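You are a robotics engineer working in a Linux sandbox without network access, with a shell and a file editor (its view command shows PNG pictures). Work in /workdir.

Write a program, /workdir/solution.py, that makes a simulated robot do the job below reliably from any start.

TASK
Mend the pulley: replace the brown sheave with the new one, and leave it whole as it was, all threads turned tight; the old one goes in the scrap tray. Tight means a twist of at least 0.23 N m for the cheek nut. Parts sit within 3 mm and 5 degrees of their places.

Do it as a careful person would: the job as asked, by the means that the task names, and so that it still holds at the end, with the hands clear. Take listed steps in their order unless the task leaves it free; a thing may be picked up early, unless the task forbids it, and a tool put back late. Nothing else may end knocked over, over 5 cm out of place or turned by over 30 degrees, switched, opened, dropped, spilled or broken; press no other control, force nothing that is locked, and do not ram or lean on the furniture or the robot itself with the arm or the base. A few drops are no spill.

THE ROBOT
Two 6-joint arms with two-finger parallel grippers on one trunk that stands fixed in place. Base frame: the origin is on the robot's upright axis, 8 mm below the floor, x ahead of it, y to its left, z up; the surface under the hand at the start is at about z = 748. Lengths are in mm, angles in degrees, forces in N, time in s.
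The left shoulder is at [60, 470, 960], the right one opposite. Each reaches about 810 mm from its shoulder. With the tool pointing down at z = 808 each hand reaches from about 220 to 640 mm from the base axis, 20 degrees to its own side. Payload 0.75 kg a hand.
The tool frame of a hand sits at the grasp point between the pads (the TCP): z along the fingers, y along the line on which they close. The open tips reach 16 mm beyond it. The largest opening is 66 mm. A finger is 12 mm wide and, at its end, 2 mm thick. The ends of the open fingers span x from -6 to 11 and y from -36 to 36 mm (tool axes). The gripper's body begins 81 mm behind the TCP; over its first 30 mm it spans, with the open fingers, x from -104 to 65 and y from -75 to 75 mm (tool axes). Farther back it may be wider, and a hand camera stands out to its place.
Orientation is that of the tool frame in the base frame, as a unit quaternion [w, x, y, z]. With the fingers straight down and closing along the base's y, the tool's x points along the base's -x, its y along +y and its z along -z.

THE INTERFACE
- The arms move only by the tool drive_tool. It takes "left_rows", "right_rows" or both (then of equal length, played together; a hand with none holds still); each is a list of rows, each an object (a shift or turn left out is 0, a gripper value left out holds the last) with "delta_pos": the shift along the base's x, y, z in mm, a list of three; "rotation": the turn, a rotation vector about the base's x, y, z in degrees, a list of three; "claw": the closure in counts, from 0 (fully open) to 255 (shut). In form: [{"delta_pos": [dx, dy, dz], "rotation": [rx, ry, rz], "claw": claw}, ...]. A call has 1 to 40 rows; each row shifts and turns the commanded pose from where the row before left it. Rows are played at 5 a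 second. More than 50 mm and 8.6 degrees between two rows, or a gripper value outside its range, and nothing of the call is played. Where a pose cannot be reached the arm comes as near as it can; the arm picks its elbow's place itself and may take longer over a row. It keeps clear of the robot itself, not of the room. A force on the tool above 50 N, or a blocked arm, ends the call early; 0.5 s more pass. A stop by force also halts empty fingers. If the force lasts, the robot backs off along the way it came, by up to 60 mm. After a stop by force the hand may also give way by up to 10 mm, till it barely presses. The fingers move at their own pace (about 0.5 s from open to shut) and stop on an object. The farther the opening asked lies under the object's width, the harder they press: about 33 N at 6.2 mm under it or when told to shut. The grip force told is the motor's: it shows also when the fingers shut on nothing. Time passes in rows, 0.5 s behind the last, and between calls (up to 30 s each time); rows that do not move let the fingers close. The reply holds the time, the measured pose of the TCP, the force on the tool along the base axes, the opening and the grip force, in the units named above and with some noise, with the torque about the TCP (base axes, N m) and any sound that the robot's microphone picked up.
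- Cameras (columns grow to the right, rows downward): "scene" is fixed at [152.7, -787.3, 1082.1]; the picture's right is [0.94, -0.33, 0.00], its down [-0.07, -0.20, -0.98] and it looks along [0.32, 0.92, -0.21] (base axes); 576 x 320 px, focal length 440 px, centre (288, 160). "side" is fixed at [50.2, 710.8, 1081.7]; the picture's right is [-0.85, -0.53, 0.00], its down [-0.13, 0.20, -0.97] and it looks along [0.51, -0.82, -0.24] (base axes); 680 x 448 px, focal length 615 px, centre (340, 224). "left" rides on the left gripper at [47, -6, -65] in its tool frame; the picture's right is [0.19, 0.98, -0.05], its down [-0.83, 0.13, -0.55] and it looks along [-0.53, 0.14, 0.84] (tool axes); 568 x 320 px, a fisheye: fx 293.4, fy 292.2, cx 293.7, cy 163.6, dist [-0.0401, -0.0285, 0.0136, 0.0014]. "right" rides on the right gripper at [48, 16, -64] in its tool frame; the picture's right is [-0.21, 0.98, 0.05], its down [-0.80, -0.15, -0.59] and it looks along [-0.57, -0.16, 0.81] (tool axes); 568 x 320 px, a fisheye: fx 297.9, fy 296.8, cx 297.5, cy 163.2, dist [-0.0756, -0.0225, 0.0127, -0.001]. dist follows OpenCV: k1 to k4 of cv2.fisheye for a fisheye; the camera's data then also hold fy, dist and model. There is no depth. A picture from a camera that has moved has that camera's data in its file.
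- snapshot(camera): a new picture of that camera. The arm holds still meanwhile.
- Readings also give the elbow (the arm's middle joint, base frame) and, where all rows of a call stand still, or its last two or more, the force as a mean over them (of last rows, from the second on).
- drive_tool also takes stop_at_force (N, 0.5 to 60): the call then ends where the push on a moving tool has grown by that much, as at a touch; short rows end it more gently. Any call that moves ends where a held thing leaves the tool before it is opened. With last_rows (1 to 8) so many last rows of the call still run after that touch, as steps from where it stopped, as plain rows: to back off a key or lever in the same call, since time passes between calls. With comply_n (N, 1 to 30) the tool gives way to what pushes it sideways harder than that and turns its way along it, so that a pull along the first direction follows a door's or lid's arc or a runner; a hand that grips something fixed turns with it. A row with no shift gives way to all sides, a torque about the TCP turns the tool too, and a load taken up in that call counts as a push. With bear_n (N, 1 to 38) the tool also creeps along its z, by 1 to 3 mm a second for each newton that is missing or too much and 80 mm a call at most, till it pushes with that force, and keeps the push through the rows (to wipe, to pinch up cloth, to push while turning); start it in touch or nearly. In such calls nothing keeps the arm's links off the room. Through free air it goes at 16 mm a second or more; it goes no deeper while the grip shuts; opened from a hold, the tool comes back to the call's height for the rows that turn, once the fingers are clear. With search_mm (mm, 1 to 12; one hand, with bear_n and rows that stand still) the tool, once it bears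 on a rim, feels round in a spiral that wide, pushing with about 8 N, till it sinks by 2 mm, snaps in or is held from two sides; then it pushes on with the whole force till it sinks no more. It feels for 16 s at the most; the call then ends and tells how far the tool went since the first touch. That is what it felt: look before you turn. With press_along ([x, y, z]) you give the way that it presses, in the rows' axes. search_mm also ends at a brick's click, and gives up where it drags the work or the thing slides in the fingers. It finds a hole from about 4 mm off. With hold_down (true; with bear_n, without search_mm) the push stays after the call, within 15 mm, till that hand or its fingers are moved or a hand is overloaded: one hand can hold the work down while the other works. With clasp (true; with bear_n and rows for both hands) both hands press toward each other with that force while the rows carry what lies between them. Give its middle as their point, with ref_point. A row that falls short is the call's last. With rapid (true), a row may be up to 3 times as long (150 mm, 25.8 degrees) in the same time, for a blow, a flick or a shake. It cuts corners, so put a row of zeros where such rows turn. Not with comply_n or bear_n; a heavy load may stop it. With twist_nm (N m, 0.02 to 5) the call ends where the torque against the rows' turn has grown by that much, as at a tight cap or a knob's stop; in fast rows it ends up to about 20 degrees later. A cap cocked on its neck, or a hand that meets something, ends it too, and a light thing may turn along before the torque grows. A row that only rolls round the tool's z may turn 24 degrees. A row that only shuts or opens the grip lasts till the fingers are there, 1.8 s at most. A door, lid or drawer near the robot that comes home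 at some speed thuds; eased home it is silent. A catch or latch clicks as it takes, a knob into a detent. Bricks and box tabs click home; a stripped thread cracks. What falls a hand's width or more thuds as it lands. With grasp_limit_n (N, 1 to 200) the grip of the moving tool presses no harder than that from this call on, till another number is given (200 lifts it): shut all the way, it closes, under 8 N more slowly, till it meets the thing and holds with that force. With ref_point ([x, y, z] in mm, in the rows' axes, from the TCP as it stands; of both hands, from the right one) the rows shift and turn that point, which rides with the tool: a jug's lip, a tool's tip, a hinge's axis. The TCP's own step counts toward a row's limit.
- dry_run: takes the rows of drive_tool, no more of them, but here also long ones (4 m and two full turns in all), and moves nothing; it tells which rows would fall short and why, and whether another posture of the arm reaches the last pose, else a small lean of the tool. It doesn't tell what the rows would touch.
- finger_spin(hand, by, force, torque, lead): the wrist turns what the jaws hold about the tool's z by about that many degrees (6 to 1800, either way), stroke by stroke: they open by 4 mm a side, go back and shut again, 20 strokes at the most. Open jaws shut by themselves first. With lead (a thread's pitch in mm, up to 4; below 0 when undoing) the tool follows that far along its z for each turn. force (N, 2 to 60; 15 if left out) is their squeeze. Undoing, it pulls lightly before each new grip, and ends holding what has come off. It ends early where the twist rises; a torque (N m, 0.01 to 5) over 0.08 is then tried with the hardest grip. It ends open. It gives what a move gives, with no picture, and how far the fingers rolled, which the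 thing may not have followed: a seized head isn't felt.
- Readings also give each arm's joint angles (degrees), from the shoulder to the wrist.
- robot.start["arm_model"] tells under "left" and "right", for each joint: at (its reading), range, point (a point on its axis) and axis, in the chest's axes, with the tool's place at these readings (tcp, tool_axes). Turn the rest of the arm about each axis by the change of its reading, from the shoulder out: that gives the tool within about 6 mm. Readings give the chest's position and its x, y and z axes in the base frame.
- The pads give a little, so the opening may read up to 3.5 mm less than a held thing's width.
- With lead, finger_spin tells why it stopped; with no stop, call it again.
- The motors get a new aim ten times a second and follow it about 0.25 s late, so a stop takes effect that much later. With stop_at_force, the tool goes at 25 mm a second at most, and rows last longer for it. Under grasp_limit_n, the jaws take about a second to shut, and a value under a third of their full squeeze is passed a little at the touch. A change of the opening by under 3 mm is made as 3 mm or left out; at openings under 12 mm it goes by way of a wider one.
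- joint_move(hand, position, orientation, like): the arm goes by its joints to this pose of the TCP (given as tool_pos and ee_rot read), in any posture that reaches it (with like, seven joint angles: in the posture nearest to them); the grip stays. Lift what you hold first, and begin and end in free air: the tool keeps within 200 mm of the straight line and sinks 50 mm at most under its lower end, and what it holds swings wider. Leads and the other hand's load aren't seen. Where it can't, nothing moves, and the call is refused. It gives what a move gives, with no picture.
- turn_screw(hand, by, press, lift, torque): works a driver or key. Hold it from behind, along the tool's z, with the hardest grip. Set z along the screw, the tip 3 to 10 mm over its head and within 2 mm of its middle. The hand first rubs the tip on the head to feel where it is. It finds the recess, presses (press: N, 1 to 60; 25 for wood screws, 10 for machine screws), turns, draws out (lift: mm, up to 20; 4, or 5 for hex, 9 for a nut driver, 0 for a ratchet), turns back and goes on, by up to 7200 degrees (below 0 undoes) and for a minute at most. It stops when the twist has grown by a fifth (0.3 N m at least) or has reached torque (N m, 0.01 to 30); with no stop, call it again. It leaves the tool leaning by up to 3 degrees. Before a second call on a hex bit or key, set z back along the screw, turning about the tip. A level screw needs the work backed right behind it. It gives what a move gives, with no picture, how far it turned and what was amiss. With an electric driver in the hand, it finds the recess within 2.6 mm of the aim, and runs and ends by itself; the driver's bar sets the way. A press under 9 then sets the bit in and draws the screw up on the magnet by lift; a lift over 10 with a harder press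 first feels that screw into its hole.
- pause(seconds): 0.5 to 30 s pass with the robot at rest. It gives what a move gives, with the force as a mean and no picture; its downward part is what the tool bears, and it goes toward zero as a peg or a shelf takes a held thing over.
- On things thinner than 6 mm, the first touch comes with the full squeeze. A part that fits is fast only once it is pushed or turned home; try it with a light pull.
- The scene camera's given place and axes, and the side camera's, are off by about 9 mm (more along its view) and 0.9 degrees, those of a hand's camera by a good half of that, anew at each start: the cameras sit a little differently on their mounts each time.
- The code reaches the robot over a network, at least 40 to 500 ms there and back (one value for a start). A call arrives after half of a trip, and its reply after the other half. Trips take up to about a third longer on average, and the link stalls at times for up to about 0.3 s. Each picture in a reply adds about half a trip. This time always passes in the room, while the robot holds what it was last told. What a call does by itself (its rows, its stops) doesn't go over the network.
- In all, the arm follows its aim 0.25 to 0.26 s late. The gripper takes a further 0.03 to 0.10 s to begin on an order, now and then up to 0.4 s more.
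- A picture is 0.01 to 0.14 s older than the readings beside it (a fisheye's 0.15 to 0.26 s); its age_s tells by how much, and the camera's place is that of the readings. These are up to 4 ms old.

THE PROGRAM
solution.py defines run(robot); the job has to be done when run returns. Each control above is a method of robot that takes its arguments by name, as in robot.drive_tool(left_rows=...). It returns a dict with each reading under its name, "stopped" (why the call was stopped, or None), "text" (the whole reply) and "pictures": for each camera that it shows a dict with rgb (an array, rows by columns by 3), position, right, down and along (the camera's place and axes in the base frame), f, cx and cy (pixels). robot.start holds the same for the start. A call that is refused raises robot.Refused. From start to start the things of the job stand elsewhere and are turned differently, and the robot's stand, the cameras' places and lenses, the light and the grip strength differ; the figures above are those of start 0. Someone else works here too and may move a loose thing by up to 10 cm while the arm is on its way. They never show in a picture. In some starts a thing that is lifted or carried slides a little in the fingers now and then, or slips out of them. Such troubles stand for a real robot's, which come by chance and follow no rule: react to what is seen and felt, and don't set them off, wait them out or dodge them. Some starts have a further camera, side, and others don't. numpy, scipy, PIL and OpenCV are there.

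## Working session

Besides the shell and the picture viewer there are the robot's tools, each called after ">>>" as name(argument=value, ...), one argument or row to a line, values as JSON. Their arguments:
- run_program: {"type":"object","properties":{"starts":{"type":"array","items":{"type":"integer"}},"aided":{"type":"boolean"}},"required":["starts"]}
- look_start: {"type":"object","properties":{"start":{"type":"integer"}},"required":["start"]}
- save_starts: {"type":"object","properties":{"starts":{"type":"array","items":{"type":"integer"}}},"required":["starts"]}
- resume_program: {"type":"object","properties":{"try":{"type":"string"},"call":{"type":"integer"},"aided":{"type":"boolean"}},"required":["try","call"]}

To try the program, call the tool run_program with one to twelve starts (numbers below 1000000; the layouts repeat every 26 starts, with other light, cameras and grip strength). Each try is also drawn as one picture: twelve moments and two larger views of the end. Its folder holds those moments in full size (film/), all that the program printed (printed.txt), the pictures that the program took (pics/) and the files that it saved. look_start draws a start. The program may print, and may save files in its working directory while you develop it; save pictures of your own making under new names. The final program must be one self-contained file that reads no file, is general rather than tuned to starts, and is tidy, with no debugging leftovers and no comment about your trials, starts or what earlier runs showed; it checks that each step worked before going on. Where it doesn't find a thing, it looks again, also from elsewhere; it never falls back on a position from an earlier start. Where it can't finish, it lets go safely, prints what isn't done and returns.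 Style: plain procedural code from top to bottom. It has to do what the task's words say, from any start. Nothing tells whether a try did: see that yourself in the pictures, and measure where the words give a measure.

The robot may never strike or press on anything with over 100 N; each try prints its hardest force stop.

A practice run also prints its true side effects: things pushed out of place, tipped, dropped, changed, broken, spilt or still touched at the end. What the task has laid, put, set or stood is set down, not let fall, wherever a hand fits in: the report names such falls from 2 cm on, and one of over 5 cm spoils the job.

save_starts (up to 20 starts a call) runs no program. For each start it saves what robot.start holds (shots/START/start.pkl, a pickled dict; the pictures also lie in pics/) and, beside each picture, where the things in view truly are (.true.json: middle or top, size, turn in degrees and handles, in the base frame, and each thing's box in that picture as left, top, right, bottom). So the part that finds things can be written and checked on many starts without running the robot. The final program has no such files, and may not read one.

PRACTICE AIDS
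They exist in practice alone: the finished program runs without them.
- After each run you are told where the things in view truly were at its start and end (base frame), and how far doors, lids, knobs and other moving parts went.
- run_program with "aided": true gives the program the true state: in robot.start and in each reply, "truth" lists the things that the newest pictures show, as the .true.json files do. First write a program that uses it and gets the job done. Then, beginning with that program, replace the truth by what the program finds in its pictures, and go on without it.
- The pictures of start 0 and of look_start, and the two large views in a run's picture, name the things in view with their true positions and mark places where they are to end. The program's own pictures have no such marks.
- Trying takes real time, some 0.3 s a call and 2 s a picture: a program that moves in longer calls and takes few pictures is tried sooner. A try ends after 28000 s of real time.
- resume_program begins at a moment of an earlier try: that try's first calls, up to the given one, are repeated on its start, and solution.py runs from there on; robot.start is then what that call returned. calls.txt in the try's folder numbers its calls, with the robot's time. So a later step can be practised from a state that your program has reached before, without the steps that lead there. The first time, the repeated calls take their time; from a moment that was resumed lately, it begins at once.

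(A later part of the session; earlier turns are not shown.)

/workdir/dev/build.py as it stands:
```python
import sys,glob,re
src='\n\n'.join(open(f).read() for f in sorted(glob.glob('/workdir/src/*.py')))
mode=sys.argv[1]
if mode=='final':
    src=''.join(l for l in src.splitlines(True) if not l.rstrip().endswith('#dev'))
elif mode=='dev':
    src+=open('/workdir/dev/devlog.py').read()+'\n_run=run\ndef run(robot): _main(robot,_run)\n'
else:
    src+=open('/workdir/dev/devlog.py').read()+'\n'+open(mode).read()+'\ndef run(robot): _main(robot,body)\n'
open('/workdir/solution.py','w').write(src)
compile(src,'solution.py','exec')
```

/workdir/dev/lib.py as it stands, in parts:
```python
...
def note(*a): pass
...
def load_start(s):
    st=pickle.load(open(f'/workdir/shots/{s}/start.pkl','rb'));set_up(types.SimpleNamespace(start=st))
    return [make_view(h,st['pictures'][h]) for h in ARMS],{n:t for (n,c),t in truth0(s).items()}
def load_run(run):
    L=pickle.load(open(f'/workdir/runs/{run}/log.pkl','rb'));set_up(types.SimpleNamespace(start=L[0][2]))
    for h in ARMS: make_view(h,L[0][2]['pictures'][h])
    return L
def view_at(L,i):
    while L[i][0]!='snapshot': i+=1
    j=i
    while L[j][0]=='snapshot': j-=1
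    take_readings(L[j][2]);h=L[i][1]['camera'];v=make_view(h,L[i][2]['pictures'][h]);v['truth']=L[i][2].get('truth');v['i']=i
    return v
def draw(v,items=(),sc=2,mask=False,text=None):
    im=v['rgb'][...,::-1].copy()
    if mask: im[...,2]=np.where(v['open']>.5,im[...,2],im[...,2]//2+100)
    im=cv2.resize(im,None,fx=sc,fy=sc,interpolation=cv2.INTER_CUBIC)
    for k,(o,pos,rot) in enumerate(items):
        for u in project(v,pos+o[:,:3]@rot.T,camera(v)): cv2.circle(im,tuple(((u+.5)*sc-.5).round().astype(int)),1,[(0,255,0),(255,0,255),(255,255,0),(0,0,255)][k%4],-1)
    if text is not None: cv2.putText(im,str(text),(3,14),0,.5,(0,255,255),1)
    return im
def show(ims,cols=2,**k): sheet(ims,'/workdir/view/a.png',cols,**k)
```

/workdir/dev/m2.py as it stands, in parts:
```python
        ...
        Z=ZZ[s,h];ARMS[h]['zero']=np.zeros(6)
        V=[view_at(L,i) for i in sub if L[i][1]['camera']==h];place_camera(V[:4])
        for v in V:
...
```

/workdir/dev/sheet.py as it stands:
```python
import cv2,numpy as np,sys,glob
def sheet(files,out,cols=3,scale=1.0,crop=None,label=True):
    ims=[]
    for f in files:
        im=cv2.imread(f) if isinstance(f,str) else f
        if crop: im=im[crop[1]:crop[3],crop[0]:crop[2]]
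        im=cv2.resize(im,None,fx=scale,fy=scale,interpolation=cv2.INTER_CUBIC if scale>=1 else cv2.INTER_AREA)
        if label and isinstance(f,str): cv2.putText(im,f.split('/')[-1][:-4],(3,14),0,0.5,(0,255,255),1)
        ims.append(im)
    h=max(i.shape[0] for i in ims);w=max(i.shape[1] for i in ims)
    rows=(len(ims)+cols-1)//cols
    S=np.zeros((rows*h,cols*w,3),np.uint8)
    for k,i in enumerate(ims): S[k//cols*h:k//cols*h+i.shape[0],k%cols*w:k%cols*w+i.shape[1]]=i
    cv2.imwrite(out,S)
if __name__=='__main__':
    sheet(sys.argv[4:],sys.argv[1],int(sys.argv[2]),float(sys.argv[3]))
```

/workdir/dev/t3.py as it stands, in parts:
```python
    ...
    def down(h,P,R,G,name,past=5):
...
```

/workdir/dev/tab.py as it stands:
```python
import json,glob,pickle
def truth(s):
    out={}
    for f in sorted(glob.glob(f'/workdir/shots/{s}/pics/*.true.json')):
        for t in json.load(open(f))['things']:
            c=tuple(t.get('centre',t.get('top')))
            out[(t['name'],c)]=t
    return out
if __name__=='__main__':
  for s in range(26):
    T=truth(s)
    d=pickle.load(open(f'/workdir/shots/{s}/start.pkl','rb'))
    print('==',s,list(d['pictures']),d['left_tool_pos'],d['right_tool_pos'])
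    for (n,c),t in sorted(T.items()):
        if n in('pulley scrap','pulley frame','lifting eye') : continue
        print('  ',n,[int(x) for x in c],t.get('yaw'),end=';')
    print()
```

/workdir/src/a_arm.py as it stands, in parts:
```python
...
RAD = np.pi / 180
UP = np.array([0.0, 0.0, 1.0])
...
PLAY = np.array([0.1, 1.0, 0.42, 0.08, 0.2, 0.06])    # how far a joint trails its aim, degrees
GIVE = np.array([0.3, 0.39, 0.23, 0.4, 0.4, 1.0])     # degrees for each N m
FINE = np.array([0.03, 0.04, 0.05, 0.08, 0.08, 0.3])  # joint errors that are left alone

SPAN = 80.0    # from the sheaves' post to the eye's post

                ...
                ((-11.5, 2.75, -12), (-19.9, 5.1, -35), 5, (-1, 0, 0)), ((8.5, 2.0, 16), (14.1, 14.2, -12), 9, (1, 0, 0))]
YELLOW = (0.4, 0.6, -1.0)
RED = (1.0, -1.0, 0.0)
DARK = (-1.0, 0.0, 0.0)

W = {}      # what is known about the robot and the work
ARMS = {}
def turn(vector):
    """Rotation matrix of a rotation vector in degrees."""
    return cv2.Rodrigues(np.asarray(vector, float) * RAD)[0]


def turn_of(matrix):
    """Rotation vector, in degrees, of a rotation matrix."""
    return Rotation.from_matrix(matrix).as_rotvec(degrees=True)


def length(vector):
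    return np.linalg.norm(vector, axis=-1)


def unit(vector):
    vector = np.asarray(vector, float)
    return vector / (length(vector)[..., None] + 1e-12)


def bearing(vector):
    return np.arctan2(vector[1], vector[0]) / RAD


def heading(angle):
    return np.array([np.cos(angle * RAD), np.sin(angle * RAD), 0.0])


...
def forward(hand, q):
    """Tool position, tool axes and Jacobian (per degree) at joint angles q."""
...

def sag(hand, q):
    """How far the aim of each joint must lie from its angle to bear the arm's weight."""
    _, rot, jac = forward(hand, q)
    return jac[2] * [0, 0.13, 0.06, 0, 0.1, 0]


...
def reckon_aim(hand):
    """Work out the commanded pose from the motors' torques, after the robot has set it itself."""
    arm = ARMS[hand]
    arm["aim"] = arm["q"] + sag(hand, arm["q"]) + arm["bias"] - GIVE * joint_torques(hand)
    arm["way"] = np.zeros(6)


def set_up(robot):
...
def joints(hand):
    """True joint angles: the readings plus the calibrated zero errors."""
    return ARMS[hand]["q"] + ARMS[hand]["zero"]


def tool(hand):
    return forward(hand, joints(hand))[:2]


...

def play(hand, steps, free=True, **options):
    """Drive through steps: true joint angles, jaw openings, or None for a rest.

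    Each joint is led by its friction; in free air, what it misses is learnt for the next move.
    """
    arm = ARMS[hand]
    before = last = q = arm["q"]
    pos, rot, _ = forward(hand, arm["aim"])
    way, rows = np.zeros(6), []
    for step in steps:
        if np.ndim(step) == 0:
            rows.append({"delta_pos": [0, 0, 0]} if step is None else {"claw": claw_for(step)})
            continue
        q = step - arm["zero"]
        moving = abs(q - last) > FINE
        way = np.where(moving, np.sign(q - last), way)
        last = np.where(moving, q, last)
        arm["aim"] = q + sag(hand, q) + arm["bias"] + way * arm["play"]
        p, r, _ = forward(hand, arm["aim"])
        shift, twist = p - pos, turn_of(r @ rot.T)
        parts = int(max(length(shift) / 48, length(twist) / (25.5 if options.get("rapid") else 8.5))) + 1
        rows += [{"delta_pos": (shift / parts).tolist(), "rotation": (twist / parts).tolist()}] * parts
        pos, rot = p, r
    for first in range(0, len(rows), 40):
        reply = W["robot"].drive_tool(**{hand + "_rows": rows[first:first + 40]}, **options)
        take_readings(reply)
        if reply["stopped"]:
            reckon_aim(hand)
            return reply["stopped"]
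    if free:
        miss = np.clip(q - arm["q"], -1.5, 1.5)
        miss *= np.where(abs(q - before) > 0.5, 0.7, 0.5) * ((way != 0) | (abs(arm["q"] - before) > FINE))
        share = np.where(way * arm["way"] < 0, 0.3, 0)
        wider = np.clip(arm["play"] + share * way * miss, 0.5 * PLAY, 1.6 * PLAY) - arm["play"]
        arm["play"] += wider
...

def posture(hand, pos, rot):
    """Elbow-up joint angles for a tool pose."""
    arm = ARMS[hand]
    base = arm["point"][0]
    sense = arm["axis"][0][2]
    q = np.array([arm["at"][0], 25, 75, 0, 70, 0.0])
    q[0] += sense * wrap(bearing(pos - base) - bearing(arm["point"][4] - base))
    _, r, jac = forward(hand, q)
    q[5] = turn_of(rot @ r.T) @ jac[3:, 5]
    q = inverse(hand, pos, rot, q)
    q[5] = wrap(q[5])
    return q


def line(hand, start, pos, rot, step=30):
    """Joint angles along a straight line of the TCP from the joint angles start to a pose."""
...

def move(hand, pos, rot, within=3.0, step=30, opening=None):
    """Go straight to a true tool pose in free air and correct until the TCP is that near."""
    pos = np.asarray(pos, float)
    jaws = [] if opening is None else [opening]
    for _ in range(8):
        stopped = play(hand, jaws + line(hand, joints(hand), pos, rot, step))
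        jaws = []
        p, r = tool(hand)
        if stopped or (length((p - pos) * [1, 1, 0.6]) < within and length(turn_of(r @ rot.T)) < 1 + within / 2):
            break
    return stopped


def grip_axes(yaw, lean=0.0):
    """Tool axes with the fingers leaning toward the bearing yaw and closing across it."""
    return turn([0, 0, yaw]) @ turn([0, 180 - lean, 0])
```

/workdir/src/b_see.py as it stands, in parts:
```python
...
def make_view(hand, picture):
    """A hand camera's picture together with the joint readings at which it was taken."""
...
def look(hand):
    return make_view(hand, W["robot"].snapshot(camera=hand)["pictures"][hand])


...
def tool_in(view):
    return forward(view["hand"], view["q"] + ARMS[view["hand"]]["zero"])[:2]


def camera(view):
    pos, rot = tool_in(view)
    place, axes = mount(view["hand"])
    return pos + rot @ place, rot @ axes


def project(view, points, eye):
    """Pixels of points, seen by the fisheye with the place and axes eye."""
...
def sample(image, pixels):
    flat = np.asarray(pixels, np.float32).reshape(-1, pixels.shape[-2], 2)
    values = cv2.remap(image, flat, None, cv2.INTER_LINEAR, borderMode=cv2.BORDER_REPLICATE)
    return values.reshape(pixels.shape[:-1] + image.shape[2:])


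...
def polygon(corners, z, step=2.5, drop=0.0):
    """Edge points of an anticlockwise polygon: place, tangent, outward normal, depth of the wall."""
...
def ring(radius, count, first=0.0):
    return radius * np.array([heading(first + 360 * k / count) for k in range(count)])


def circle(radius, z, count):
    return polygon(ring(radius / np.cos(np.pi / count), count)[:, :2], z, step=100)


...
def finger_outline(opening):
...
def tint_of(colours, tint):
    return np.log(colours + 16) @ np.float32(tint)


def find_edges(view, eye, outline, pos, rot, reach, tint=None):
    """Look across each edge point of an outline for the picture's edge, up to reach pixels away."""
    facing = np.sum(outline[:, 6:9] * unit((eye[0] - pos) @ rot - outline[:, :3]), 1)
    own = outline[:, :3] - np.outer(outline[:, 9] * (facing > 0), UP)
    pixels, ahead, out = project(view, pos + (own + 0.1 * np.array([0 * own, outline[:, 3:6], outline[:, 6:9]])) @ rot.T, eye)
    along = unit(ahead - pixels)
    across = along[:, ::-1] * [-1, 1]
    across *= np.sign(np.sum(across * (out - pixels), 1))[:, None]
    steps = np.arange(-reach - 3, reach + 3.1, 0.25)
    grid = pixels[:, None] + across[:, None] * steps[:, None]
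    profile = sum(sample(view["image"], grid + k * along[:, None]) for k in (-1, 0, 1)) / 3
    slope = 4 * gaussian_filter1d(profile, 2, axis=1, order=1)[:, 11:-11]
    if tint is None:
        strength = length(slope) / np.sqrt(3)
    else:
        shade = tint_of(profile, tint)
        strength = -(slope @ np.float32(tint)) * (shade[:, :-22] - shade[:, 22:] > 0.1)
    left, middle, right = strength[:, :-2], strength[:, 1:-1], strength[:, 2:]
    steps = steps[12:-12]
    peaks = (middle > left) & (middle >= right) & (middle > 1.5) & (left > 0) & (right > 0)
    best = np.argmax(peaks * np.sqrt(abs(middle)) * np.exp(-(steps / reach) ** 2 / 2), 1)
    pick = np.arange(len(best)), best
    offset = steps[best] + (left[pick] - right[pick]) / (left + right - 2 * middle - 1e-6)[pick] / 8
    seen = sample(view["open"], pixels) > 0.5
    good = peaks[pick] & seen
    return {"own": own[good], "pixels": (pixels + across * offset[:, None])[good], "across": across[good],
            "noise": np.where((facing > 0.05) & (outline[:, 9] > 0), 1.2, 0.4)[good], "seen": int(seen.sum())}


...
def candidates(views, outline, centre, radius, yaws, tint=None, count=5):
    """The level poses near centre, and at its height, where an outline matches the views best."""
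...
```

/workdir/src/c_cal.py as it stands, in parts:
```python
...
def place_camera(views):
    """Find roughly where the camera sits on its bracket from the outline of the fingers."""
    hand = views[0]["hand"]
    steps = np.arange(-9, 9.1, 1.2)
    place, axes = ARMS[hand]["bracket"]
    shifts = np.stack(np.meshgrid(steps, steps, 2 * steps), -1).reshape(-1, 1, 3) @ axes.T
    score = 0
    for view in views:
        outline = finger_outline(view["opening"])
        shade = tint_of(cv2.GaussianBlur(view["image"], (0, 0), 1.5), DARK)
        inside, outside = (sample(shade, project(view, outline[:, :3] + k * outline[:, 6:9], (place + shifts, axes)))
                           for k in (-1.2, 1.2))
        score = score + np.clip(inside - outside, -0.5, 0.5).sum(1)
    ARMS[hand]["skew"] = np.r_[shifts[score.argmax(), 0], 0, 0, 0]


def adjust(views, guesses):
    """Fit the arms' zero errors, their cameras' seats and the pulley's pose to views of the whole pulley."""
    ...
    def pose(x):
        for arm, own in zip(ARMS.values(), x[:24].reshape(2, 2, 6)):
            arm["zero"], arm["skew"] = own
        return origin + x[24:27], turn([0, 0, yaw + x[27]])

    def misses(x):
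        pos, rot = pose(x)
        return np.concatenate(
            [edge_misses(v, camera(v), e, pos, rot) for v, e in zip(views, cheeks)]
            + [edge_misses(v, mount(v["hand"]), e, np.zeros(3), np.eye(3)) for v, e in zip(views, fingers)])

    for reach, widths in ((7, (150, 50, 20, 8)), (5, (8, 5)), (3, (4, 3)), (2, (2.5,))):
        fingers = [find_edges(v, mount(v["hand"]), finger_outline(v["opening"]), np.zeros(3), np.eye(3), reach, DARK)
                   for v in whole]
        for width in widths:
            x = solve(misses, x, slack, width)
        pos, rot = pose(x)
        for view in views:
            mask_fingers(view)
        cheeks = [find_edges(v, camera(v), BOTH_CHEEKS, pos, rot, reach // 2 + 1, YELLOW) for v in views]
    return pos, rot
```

View /workdir/view/a.png

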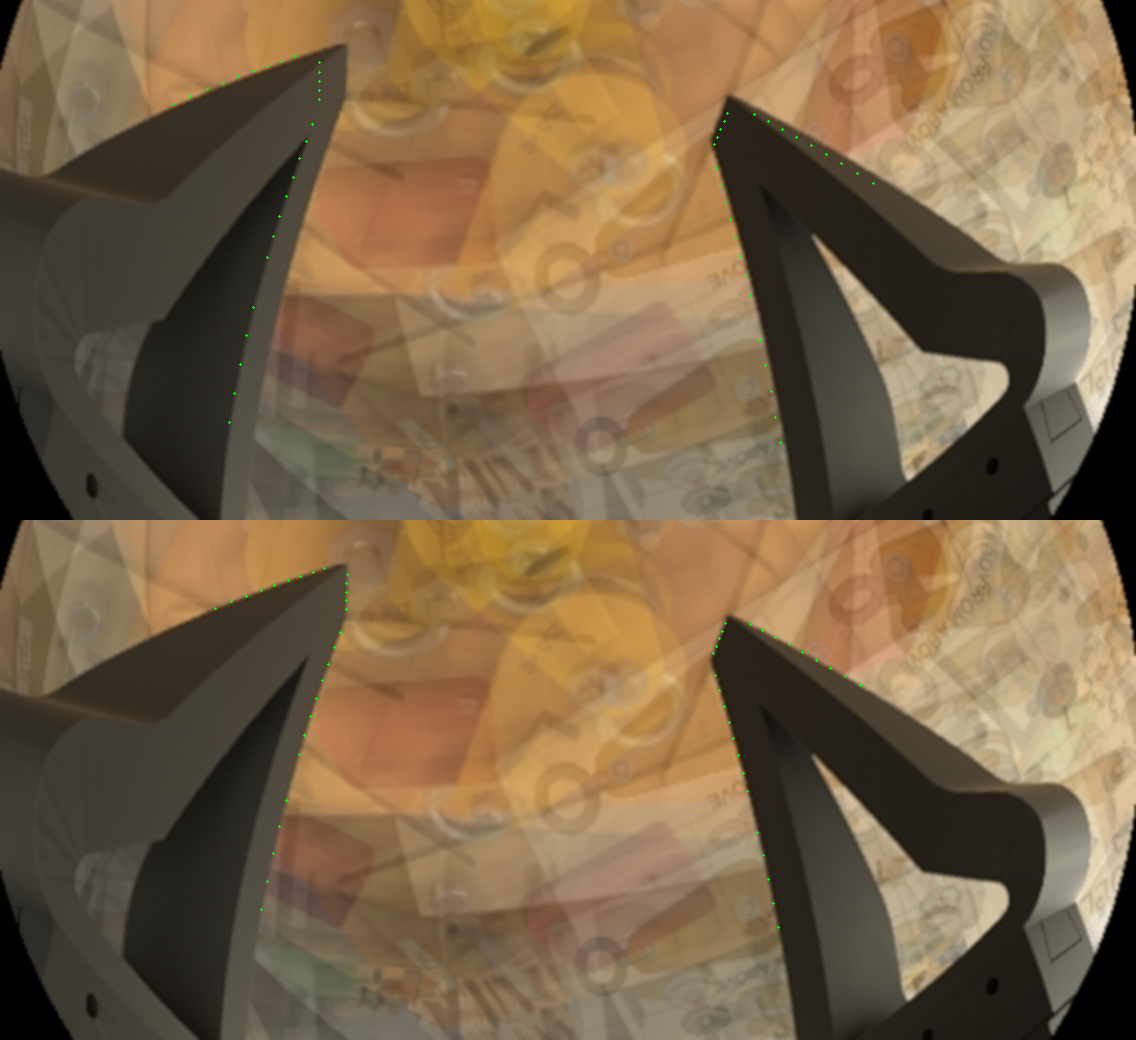

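```bash
cd /workdir && python3 - <<'E'
s=open('src/b_see.py').read()
a=s.index('    pixels, ahead, out = project(');b=s.index('    steps = np.arange(-reach - 3')
s=s[:a]+'    pixels, along, across = edge_lines(view, eye, np.c_[own, outline[:, 3:]], pos, rot)\n'+s[b:]
s=s.replace('def find_edges(','''def edge_lines(view, eye, outline, pos, rot):
    """Pixels of an outline, with the directions along it and outward across it."""
    points = outline[:, :3] + 0.1 * np.array([0 * outline[:, :3], outline[:, 3:6], outline[:, 6:9]])
    pixels, ahead, out = project(view, pos + points @ rot.T, eye)
    along = unit(ahead - pixels)
    across = along[:, ::-1] * [-1, 1]
    return pixels, along, across * np.sign(np.sum(across * (out - pixels), 1))[:, None]


def find_edges(''')
open('src/b_see.py','w').write(s)
s=open('src/c_cal.py').read()
a=s.index('        inside, outside = (');b=s.index('    ARMS[hand]["skew"] = np.r_')
s=s[:a]+'''        across = 4 * edge_lines(view, (place, axes), outline, np.zeros(3), np.eye(3))[2]
        pixels = project(view, outline[:, :3], (place + shifts, axes))
        score = score + np.clip(sample(shade, pixels - across) - sample(shade, pixels + across), -0.5, 0.5).sum(1)
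'''+s[b:]
s=s.replace('steps = np.arange(-9, 9.1, 1.2)','steps = np.arange(-11, 11.1)').replace('(0, 0), 1.5), DARK','(0, 0), 1.0), DARK')
open('src/c_cal.py','w').write(s)
E
python3 dev/m2.py 2>&1 | tail -14; cat > dev/m3.py <<'E'
from lib import *
FX=pickle.load(open('/workdir/dev/fing.pkl','rb'))[1];o=[]
for s in range(26):
    V,T=load_start(s)
    for v in V: h=v['hand'];place_camera([v]);o.append(length(ARMS[h]['skew'][:3]-FX[s,h][3:]+[1.8,0,0]))
print(np.round(o,1))
E
python3 dev/m3.py | tail -3
```

```text
0 17 [ 1.2 -1.8 -1.5] [ 0.1 -0.1 -0.3] [ 0.3 -0.2] [ 0.3  0.3 -1.4] [-0.3 -0.1] [ 0.02  0.15 -0.07  0.48] 4
0 15 [-0.4 -2.4 -3.3] [-0.4  0.1 -0.4] [ 0.3 -0.2] [ 0.9  0.8 -1.3] [-0.5  0. ] [-0.01  0.16  0.05  0.64] 3
0 50 [ 1.3 -2.2 -6.5] [-0.6  0.1  0.3] [ 0.4 -0.2] [0.3 0.2 3.1] [0.1 0.3] [ 0.01  0.27 -0.05  0.77] 10
1 17 [ 2.   0.4 -2.2] [-0.1 -0.1 -1. ] [0.2 0. ] [-0.  -0.3 -0.2] [0.1 0.1] [-0.02  0.16  0.1   0.45] 4
1 13 [ 1.8  0.3 -1.5] [-0.3 -0.3 -1. ] [ 0.2 -0. ] [-0.5  0.1 -0.1] [ 0.1 -0.1] [-0.03  0.16 -0.21  0.42] 3
1 46 [ 1.9  0.2 -1.8] [-0.  -0.3 -1. ] [0.2 0. ] [-0.3 -0.1 -0.3] [0.1 0. ] [-0.04  0.2   0.05  0.56] 10
17 16 [ 0.5 -0.6 -2.5] [ 0.2  0.2 -0.9] [0.1 0. ] [-0.4  0.5  0.4] [-0.3 -0.1] [-0.    0.14  0.03  0.46] 4
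17 16 [-1.4  0.1 -0.6] [ 0.9  0.1 -1. ] [0.2 0.2] [-0.1  0.6  0.3] [-0.2 -0.1] [0.   0.14 0.02 0.47] 3
17 48 [-0.9  0.4 -2.8] [ 0.3  0.2 -0.8] [0.3 0.1] [-0.1  0.   0.4] [-0.2  0.1] [-0.02  0.18 -0.09  0.65] 10
[ 1.4 12.5  3.1 15.   2.4 16.8  1.3  1.1  1.3  5.9  1.9 14.8  2.4 13.   2.3  2.6  1.6  0.4  2.7  1.7  1.9  1.5  1.3  8.6  1.3  1.   1.5  3.1  2.9  1.3  8.   0.8  1.4  2.3  0.9  1.1  1.8  1.3  2.8  8.9  2.1  2.2  2.5
  1.1  1.5  2.   2.7 12.6  2.3 14.3  2.5 11.8]
```

```bash
cd /workdir && cat > dev/m3.py <<'E'
from lib import *
FX=pickle.load(open('/workdir/dev/fing.pkl','rb'))[1];o=[];ims=[]
for s in range(26):
    V,T=load_start(s)
    for view in V:
        hand=view['hand'];steps = np.arange(-11, 11.1);place, axes = ARMS[hand]["bracket"]
        shifts = np.stack(np.meshgrid(steps, steps, 2 * steps), -1).reshape(-1, 1, 3) @ axes.T
        outline = finger_outline(view["opening"]);im=np.log(cv2.GaussianBlur(view["image"], (0, 0), 1.0)+16)
        across = 4 * edge_lines(view, (place, axes), outline, np.zeros(3), np.eye(3))[2]
        pixels = project(view, outline[:, :3], (place + shifts, axes))
        d=sample(im,pixels+across)-sample(im,pixels-across)
        a=np.clip(d[...,0],-.5,.5).sum(1);b=np.clip(d[...,0]-d[...,2],-.25,.25).sum(1);c=np.minimum(length(d),.4).sum(1);e=np.clip(d[...,0],0,.25).sum(1)
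        o.append([length(shifts[x.argmax(),0]-FX[s,hand][3:]+[1.8,0,0]) for x in(a,b,c,e,b+c,b+e,b+c+e)])
        if o[-1][0]>10: ARMS[hand]['skew']=np.r_[shifts[a.argmax(),0],0,0,0];ims.append(draw(view,[(outline,*tool_in(view))],1)[70:])
o=np.array(o);print((o>5).sum(0),o.max(0),np.median(o,0));show(ims[:4])
E
python3 dev/m3.py | tail -3
```

```text
[12  6  2  8  4  3  3] [16.8  27.65 16.03 14.86 28.79 28.69 14.44] [2.26 2.14 1.95 2.38 1.63 1.87 1.63]
```

View /workdir/view/a.png

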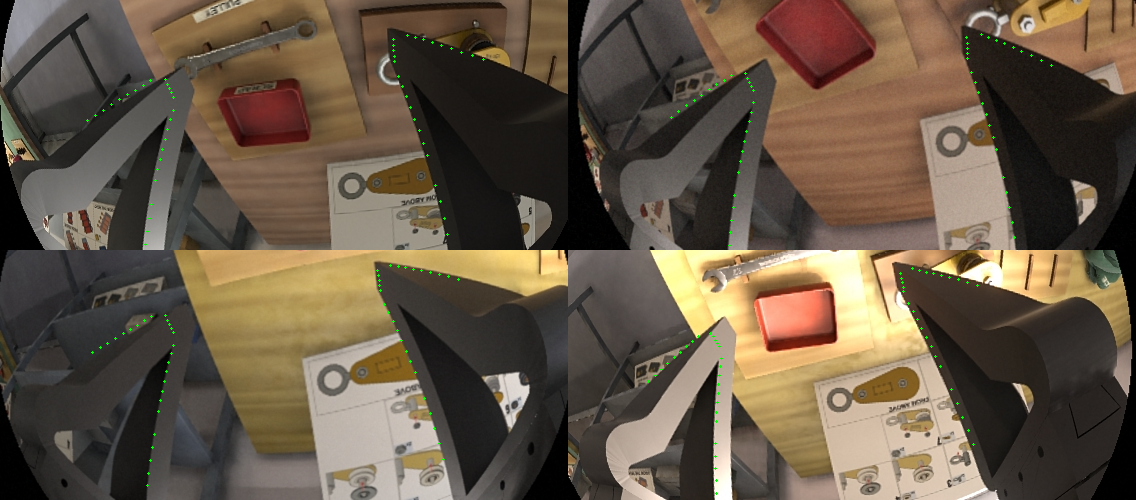

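```bash
cd /workdir && python3 - <<'E'
s=open('src/c_cal.py').read()
s=s.replace('shade = tint_of(cv2.GaussianBlur(view["image"], (0, 0), 1.0), DARK)','shade = np.log(cv2.GaussianBlur(view["image"], (0, 0), 1.0) + 16)')
s=s.replace('''        score = score + np.clip(sample(shade, pixels - across) - sample(shade, pixels + across), -0.5, 0.5).sum(1)
''','''        step = sample(shade, pixels + across) - sample(shade, pixels - across)
        score = score + (np.minimum(length(step), 0.4) + np.clip(step[..., 0] - step[..., 2], -0.2, 0.2)).sum(1)
''').replace('reach, DARK)','reach)')
open('src/c_cal.py','w').write(s)
s=open('src/a_arm.py').read().replace('DARK = (-1.0, 0.0, 0.0)\n','');open('src/a_arm.py','w').write(s)
E
sed -i 's/place_camera(V\[:4\])/place_camera(V[:8])/' dev/m2.py; python3 dev/m2.py 2>&1 | tail -9; cat >> dev/lib.py <<'E'
def use_cal(s):
    C,pos,rot=pickle.load(open('/workdir/dev/cal.pkl','rb'))[s]
    for h in ARMS: ARMS[h]['zero'],ARMS[h]['skew']=C[h]
    return pos,rot
def rect(v,pos,rot,r,s,marks=()):
    g=np.arange(-r,r,1/s);P=np.stack(np.meshgrid(g,-g,[0]),-1)[:,:,0]
    im=np.ascontiguousarray(cv2.remap(v['rgb'],project(v,pos+P@rot.T,camera(v)).astype(np.float32),None,cv2.INTER_CUBIC)[...,::-1])
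    for m in marks:
        for p in ring(m,12): cv2.circle(im,(int(round((p[0]+r)*s)),int(round((r-p[1])*s))),1,(0,255,0),-1)
    return im
E
cat > dev/m3.py <<'E'
from lib import *
L=load_run('010_start0');P,R=use_cal(0);ims=[]
for i,G in((208,[2,0,-1]),(250,[3,0,12]),(327,[2,0,0])):
    v=view_at(L,i);p,r=tool_in(v);f=fit([v],circle(28,0,60),p+r@G,np.eye(3),[3,3,3,.3,.3,.1],reach=10);print(f['match'],(f['pos']-p)@r)
    ims.append(rect(v,f['pos'],f['rot'],31,7,(8,10,14,28)))
for i in(144,76,446):
    v=view_at(L,i);p,r=tool_in(v);t=min([t for t in v['truth'] if t['name']=='cheek nut'],key=lambda t:length(t['centre']-p))
    O=polygon(ring(9.815,6,30)[:,:2],0,1.6);c=candidates([v],O,p+r@[2,0,13]+UP*(4 if i<400 else -11),8,range(0,60,6),None,1)[0]
    f=fit([v],O,*c,[3,3,3,.3,.3,10],reach=5);print(f['match'],(f['pos']-p)@r)
    ims.append(rect(v,f['pos'],f['rot'],14.5,15,(4,5,8.5)))
show(ims,3)
E
python3 dev/m3.py | tail -6
```

```text
0 17 [ 1.4 -1.8 -1.2] [ 0.1 -0.3 -0.6] [ 0.4 -0.3] [ 0.3  0.2 -1.5] [-0.3 -0.1] [ 0.01  0.15 -0.03  0.47] 4
0 15 [-0.4 -2.4 -3.2] [-0.4  0.1 -0.4] [ 0.3 -0.2] [ 0.9  0.8 -1.4] [-0.5  0. ] [-0.    0.17  0.07  0.56] 4
0 49 [ 0.4 -2.4 -2.2] [-0.1 -0.2 -0.6] [ 0.4 -0.3] [ 0.7  0.5 -1.6] [-0.4  0.1] [-0.    0.18 -0.09  0.57] 10
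1 17 [ 2.   0.4 -2.1] [-0.1 -0.1 -1. ] [0.2 0. ] [-0.  -0.3 -0.2] [0.1 0.1] [-0.02  0.16  0.1   0.45] 4
1 14 [ 1.8  0.3 -1.4] [-0.3 -0.3 -1. ] [ 0.2 -0. ] [-0.4  0.1 -0.2] [ 0.1 -0.1] [-0.04  0.17 -0.19  0.4 ] 3
1 45 [ 1.9  0.3 -1.8] [-0.  -0.3 -1. ] [0.2 0. ] [-0.3 -0.2 -0.3] [ 0.1 -0. ] [-0.04  0.19  0.05  0.57] 10
17 16 [ 0.5 -0.6 -2.4] [ 0.2  0.2 -0.9] [0.1 0. ] [-0.4  0.5  0.4] [-0.3 -0.1] [-0.    0.14  0.02  0.46] 4
17 16 [-1.4  0.1 -0.6] [ 0.9  0.1 -1. ] [0.2 0.2] [-0.1  0.5  0.3] [-0.2 -0.1] [0.01 0.15 0.02 0.47] 4
17 48 [-0.9  0.4 -2.8] [ 0.3  0.1 -0.8] [0.3 0.1] [-0.1  0.   0.3] [-0.2  0.1] [-0.02  0.18 -0.09  0.64] 11
0.8222222222222222 [ 2.8  -0.25 -1.9 ]
0.8490566037735849 [ 3.58  0.04 13.23]
0.26666666666666666 [ 3.87 -2.11 -2.2 ]
0.8695652173913043 [ 1.1  -0.18  7.01]
0.85 [2.97 0.29 6.91]
0.8974358974358975 [ 4.78 -1.74 22.4 ]
```

View /workdir/view/a.png

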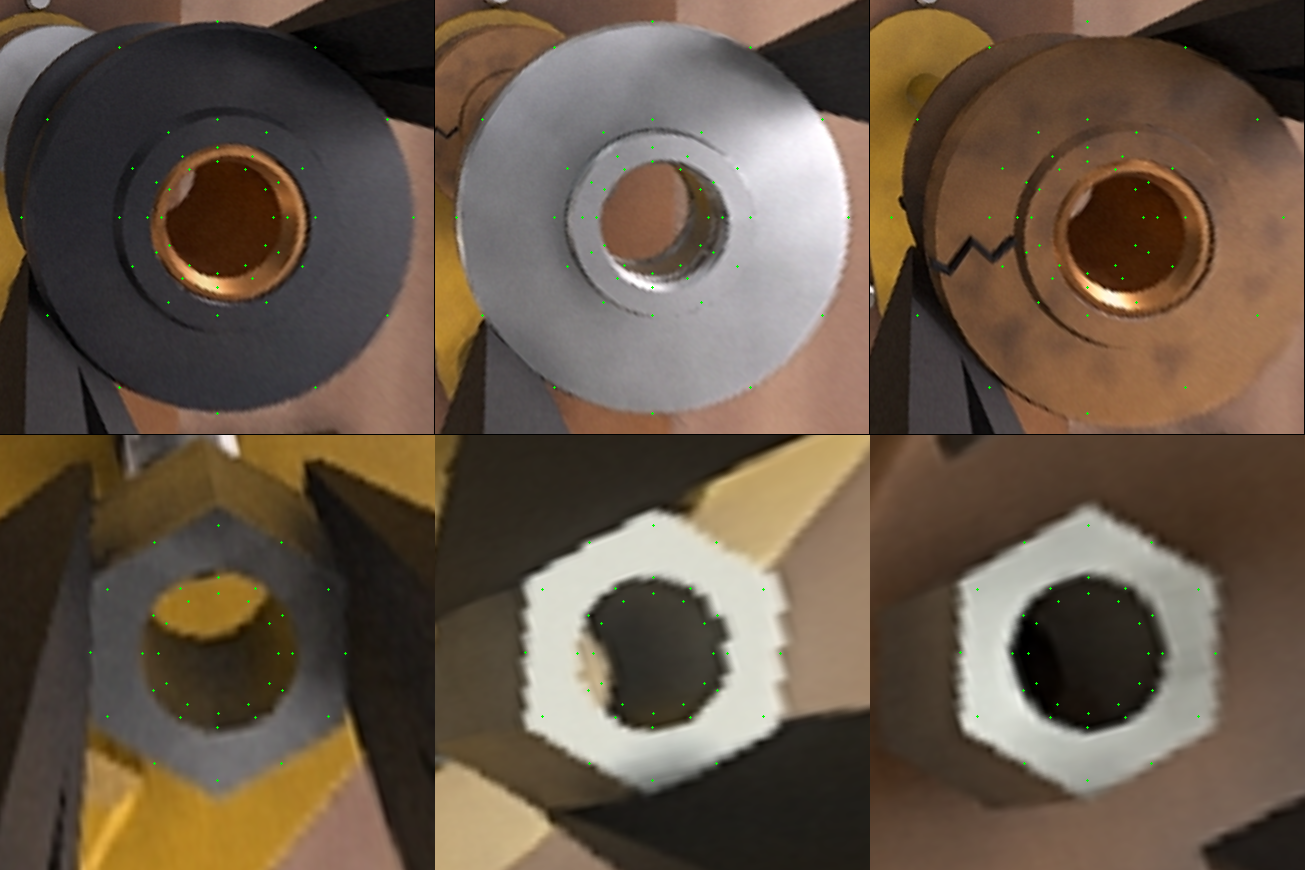

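```bash
cd /workdir
python3 - <<'E'
s=open('src/a_arm.py').read()
s=s.replace('''def play(hand, steps, free=True, **options):''','''def play(hand, steps, learn=0.0, press=0.0, **options):''')
s=s.replace('''    Each joint is led by its friction; in free air, what it misses is learnt for the next move.
''','''    Each joint is led by its friction and by what it takes to press down with so many newtons.
    In free air, a share of what the joints miss is learnt for the next move.
''')
s=s.replace('''        arm["aim"] = q + sag(hand, q) + arm["bias"] + way * arm["play"]
''','''        arm["aim"] = q + sag(hand, q, press) + arm["bias"] + way * arm["play"]
''')
s=s.replace('''def sag(hand, q):
    """How far the aim of each joint must lie from its angle to bear the arm's weight."""
    _, rot, jac = forward(hand, q)
    return jac[2] * [0, 0.13, 0.06, 0, 0.1, 0]''','''def sag(hand, q, press=0.0):
    """How far the aim of each joint must lie from its angle to bear the arm's weight and to press down."""
    return forward(hand, q)[2][2] * ([0, 0.13, 0.06, 0, 0.1, 0] - press * GIVE / RAD / 1000)''')
a=s.index('        if reply["stopped"]:');b=s.index('def posture(')
s=s[:a]+'''        if reply["stopped"] or any("out of reach" in key for key in reply):
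            reckon_aim(hand)
            return reply["stopped"] or "out of reach"
    miss = learn * np.clip(q - arm["q"], -0.7, 0.7) * ((way != 0) | (abs(arm["q"] - before) > FINE))
    share = np.where(way * arm["way"] < 0, 0.4, 0.1)
    wider = np.clip(arm["play"] + share * way * miss, 0.5 * PLAY, 1.6 * PLAY) - arm["play"]
    arm["play"] += wider
    arm["bias"] = np.clip(arm["bias"] + miss - way * wider, -1.2, 1.2)
    arm["way"] = np.where(way != 0, way, arm["way"])
    return None


'''+s[b:]
a=s.index('def move(');b=s.index('def grip_axes(')
s=s[:a]+'''def move(hand, pos, rot, within=8.0, step=35, opening=None):
    """Go straight to a true tool pose in free air and correct until the TCP is that near."""
    jaws = [] if opening is None or abs(opening - ARMS[hand]["opening"]) < 3 else [opening]
    for attempt in range(6):
        stopped = play(hand, jaws + line(hand, joints(hand), pos, rot, step) + [None], learn=0.5)
        jaws = []
        p, r = tool(hand)
        near = length((p - pos) * [1, 1, 0.5]) < within * (1 + attempt / 5)
        if stopped or (near and length(turn_of(r @ rot.T)) < 1 + within / 2):
            break
    return stopped


def stretch(hand, pos, rot):
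    """How far the wrist lies from the shoulder in a tool pose."""
    return length(pos - 200 * rot[:, 2] - ARMS[hand]["point"][1])


def outward(hand, point):
    return bearing(point - ARMS[hand]["point"][0])


def nearest_hand(point):
    return min(ARMS, key=lambda hand: length(point - ARMS[hand]["point"][0]))


def travel(hand, pos, rot, height, opening=None):
    """Go to a tool pose by a way that keeps the TCP at least that high."""
    here, axes = tool(hand)
    corners = [(np.r_[pos[:2], max(pos[2], height)], rot)]
    if here[2] < height - 5:
        corners.insert(0, (np.r_[here[:2], height], axes))
    if pos[2] < height - 1:
        corners.append((pos, rot))
    steps, q = [], joints(hand)
    for k, corner in enumerate(corners):
        steps += line(hand, q, *corner, step=35 if length((corner[0] - forward(hand, q)[0])[:2]) > 5 else 20)
        q = steps[-1]
        if opening is not None and k == 0 and abs(opening - ARMS[hand]["opening"]) > 3:
            steps.append(opening)
    return play(hand, steps + [None], learn=0.5)


'''+s[b:]
s=s.replace('SPAN = 80.0 ','REACH = 566.0  # from shoulder to wrist; farther out the elbow is too straight to work well\nSPAN = 80.0 ')
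open('src/a_arm.py','w').write(s)
E
python3 - <<'E'
import sys;sys.path.insert(0,'/workdir/dev')
from lib import *
load_start(0);a=ARMS['left'];print(a['point'],a['range'].ravel())
for d in(550,565,575):
  for z in(770,846,950,1030):
    p=a['point'][0]*[1,1,0]+d*heading(-45)+z*UP;R=grip_axes(-45);q=posture('left',p,R);print(d,z,round(stretch('left',p,R)),q[[1,2,4]].round(),end=' | ')
  print()
E
```

```text
[[  60.24  470.08  912.  ]
 [  60.24  470.08  960.1 ]
 [ 134.11  379.46 1242.7 ]
 [ 260.17  224.82 1228.9 ]
 [ 323.24  147.6  1222.  ]
 [ 322.24  148.6  1117.2 ]] [-175.  175. -104.   70.    2.  178. -175.  175. -105.  126. -175.  175.]
550 770 550 [53. 61. 66.] | 550 846 557 [47. 58. 75.] | 550 950 582 [44. 44. 93.] | 550 1030 613 [ 51.  15. 114.] | 
565 770 565 [57. 53. 70.] | 565 846 571 [51. 50. 79.] | 565 950 596 [50. 32. 98.] | 565 1030 626 [ 51.  15. 114.] | 
575 770 575 [60. 48. 73.] | 575 846 581 [54. 44. 82.] | 575 950 606 [ 59.  14. 107.] | 575 1030 635 [ 52.  15. 113.] | 
```

```bash
cd /workdir && sed -i 's/REACH = 566.0 /REACH = 570.0 /' src/a_arm.py && cat >> src/c_cal.py <<'E'


def viewpoint(hand, target, distance, swing=0.0, tilt=(0.0, 0.0)):
    """A tool pose that shows the target above the fingers, leaning outward as far as the reach demands."""
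    out = outward(hand, target)
    for lean in range(0, 50, 2):
        rot = turn(tilt[1] * heading(out) - (lean + tilt[0]) * heading(out + 90)) @ grip_axes(out + swing)
        pos = target - rot @ [8 - 0.3 * distance, 0, distance]
        if stretch(hand, pos, rot) < REACH:
            break
    return pos, rot


def peer(hand, target, distance, swing=0.0, tilt=(0.0, 0.0), opening=None):
    """Take a picture of a place from about that distance."""
    pos, rot = viewpoint(hand, target, distance, swing, tilt)
    pos[2] = max(pos[2], W["clear"])
    travel(hand, pos, rot, W["clear"], opening)
    return look(hand)


def withdraw(hand):
    """Take a hand up and out to its own side."""
    pos = ARMS[hand]["point"][1] + [270, 0, 50]
    pos[1] = 0.7 * pos[1] + (W["pulley"][0][1] - 40 if "pulley" in W else 0)
    if length(tool(hand)[0] - pos) > 30:
        travel(hand, pos, grip_axes(outward(hand, pos)), W["clear"] + 20)


def take_turn(hand):
    for other in ARMS:
        if other != hand:
            withdraw(other)


def mean_tint(view, points, tint):
    pixels = project(view, points, camera(view))
    seen = sample(view["open"], pixels) > 0.5
    return np.median(tint_of(sample(view["image"], pixels)[seen], tint)) if seen.any() else 0.0


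def cheeks_in(view, centre, radius, yaws):
    """Fitted poses of what looks like the yellow cheek in one view, each with a score."""
    found = []
    for pos, rot in candidates([view], CHEEK, centre, radius, yaws, YELLOW, 4):
        guess = fit([view], CHEEK, pos, rot, [20, 20, 15, 3, 3, 10], YELLOW)
        face = guess["pos"] + (CHEEK[:, :3] - 5 * CHEEK[:, 6:9]) @ guess["rot"].T
        guess["score"] = guess["match"] * guess["seen"] ** 0.5 * min(mean_tint(view, face, YELLOW), 1)
        if guess["rot"][2, 2] > np.cos(9 * RAD):
            found.append(guess)
    return sorted(found, key=lambda guess: -guess["score"])


def view_pulley(hand, guess):
    """Look at the pulley from several sides; returns the views that show it and its pose in each."""
    take_turn(hand)
    views, guesses = [], []
    for k, (distance, swing, tilt, opening) in enumerate(CALIBRATION_VIEWS):
        view = peer(hand, guess["pos"] + 32 * guess["rot"][:, 0], distance, swing, tilt, opening)
        found = cheeks_in(view, guess["pos"], 60, bearing(guess["rot"][:, 0]) + np.arange(-8, 9, 4))
        if found and found[0]["score"] > 0.4:
            views.append(view)
            guesses.append(found[0])
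            guess = dict(found[0], pos=np.median([g["pos"] for g in guesses], 0))
            W["clear"] = guess["pos"][2] + 65
        if len(views) < k - 1:
            break
    return views, guesses


def calibrate():
    """Find the pulley, then calibrate both arms on it."""
    start = W["robot"].start
    views = [make_view(hand, start["pictures"][hand]) for hand in ARMS]
    middle = np.array([450, 0, BENCH + 82])
    for x, y in ((440, 40), (400, 170), (520, 110), (350, 60)):
        W["clear"] = middle[2] + 120
        for hand, side in (("left", 1), ("right", -1)):
            take_turn(hand)
            views.append(peer(hand, np.array([x, side * y, middle[2]]), 190, 25 * side, opening=12))
        found = [guess for view in views for guess in cheeks_in(view, middle, 350, np.arange(0, 360, 6))
                 if guess["score"] > 0.35 and stretch(nearest_hand(guess["pos"]), guess["pos"], grip_axes(0)) < 690]
        for guess in sorted(found, key=lambda guess: -guess["score"])[:3]:
            views, guesses = [], []
            for hand in ("right", "left"):
                own, poses = view_pulley(hand, guess)
                if len(own) < len(CALIBRATION_VIEWS) - 2:
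                    break
                place_camera(own)
                views, guesses = views + own, guesses + [
                    fit([v], CHEEK, g["pos"] + tool_in(v)[1] @ ARMS[hand]["skew"][:3], g["rot"], [9] * 3 + [2] * 3, YELLOW)
                    for v, g in zip(own, poses)]
            else:
                pos, rot = adjust(views, guesses)
                check = fit(views, CHEEK, pos, rot, [0.01] * 6, YELLOW, 2)
                note('calibrated', len(views), check["match"], pos, bearing(rot[:, 0]), *[np.r_[a["zero"], a["skew"]].round(1) for a in ARMS.values()])  #dev
                if check["match"] > 0.6:
                    W.update(pulley=(pos, rot), table=pos[2] - 82, clear=pos[2] + 55, views=views)
                    return True
            for arm in ARMS.values():
                arm.update(zero=np.zeros(6), skew=np.zeros(6))
        views = []
    return False
E
python3 - <<'E'
s=open('/workdir/src/a_arm.py').read()
s=s.replace('YELLOW = ','''# Distance, swing about the upright, tilt and jaw opening of the views that calibrate an arm.
CALIBRATION_VIEWS = [(160, 0, (0, 0), 30), (85, 10, (0, 14), 66), (80, 80, (0, 0), 66), (85, 155, (10, 0), 40),
                     (150, 100, (15, -10), 40), (80, 0, (14, -14), 20), (140, -70, (10, 12), 20),
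                     (80, -150, (0, 0), 50), (70, -70, (0, 0), 50)]
YELLOW = ''',1).replace('SPAN = 80.0 ','BENCH = 748.0  # rough height of the bench, until it is measured\nSPAN = 80.0 ')
open('/workdir/src/a_arm.py','w').write(s)
E
cat > dev/t4.py <<'E'
def body(robot):
    set_up(robot);ok=calibrate();print(ok,W['reply']['clock'])
    P,R=W['pulley']
    for h,sg in(('left',1),('right',-1)):
        take_turn(h)
        for dx,dy,sw in((-110,40,60),(-50,230,0),(50,300,0)):
            t=P+32*R[:,0]+[dx,sg*dy,-82];W['views'].append(peer(h,t,250,-sw*sg,opening=12))
    withdraw('right')
    _pk.dump(({k:v for k,v in W.items() if k!='robot'},ARMS),open('state.pkl','wb'))
    for h in ARMS:
        take_turn(h);T=P+40*R[:,0]+11*UP;G=np.array([8.5,0,16])
        for lean in range(3,40):
            A=grip_axes(outward(h,T),lean)
            if stretch(h,T-A@G,A)<REACH: break
        if lean>22: continue
        travel(h,T-A@G+12*UP,A,W['clear'],4);move(h,T-A@G+5*UP,A,1);o=[]
        for k in range(6):
            p,r=tool(h);z=(p+r@G-T)[2];play(h,[posture(h,T-A@G+(z-1.5)*UP,A)],press=.5+k*.4);p,r=tool(h);o.append((p+r@G-T).round(1))
        note('touch',h,lean,*o)
    withdraw(h)
E
python3 dev/build.py dev/t4.py; rm dev/fits.pkl; df -h . | tail -1; du -sh runs
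```

```text
/dev/vda        252G  2.2G   79G   3% /
650M	runs
```

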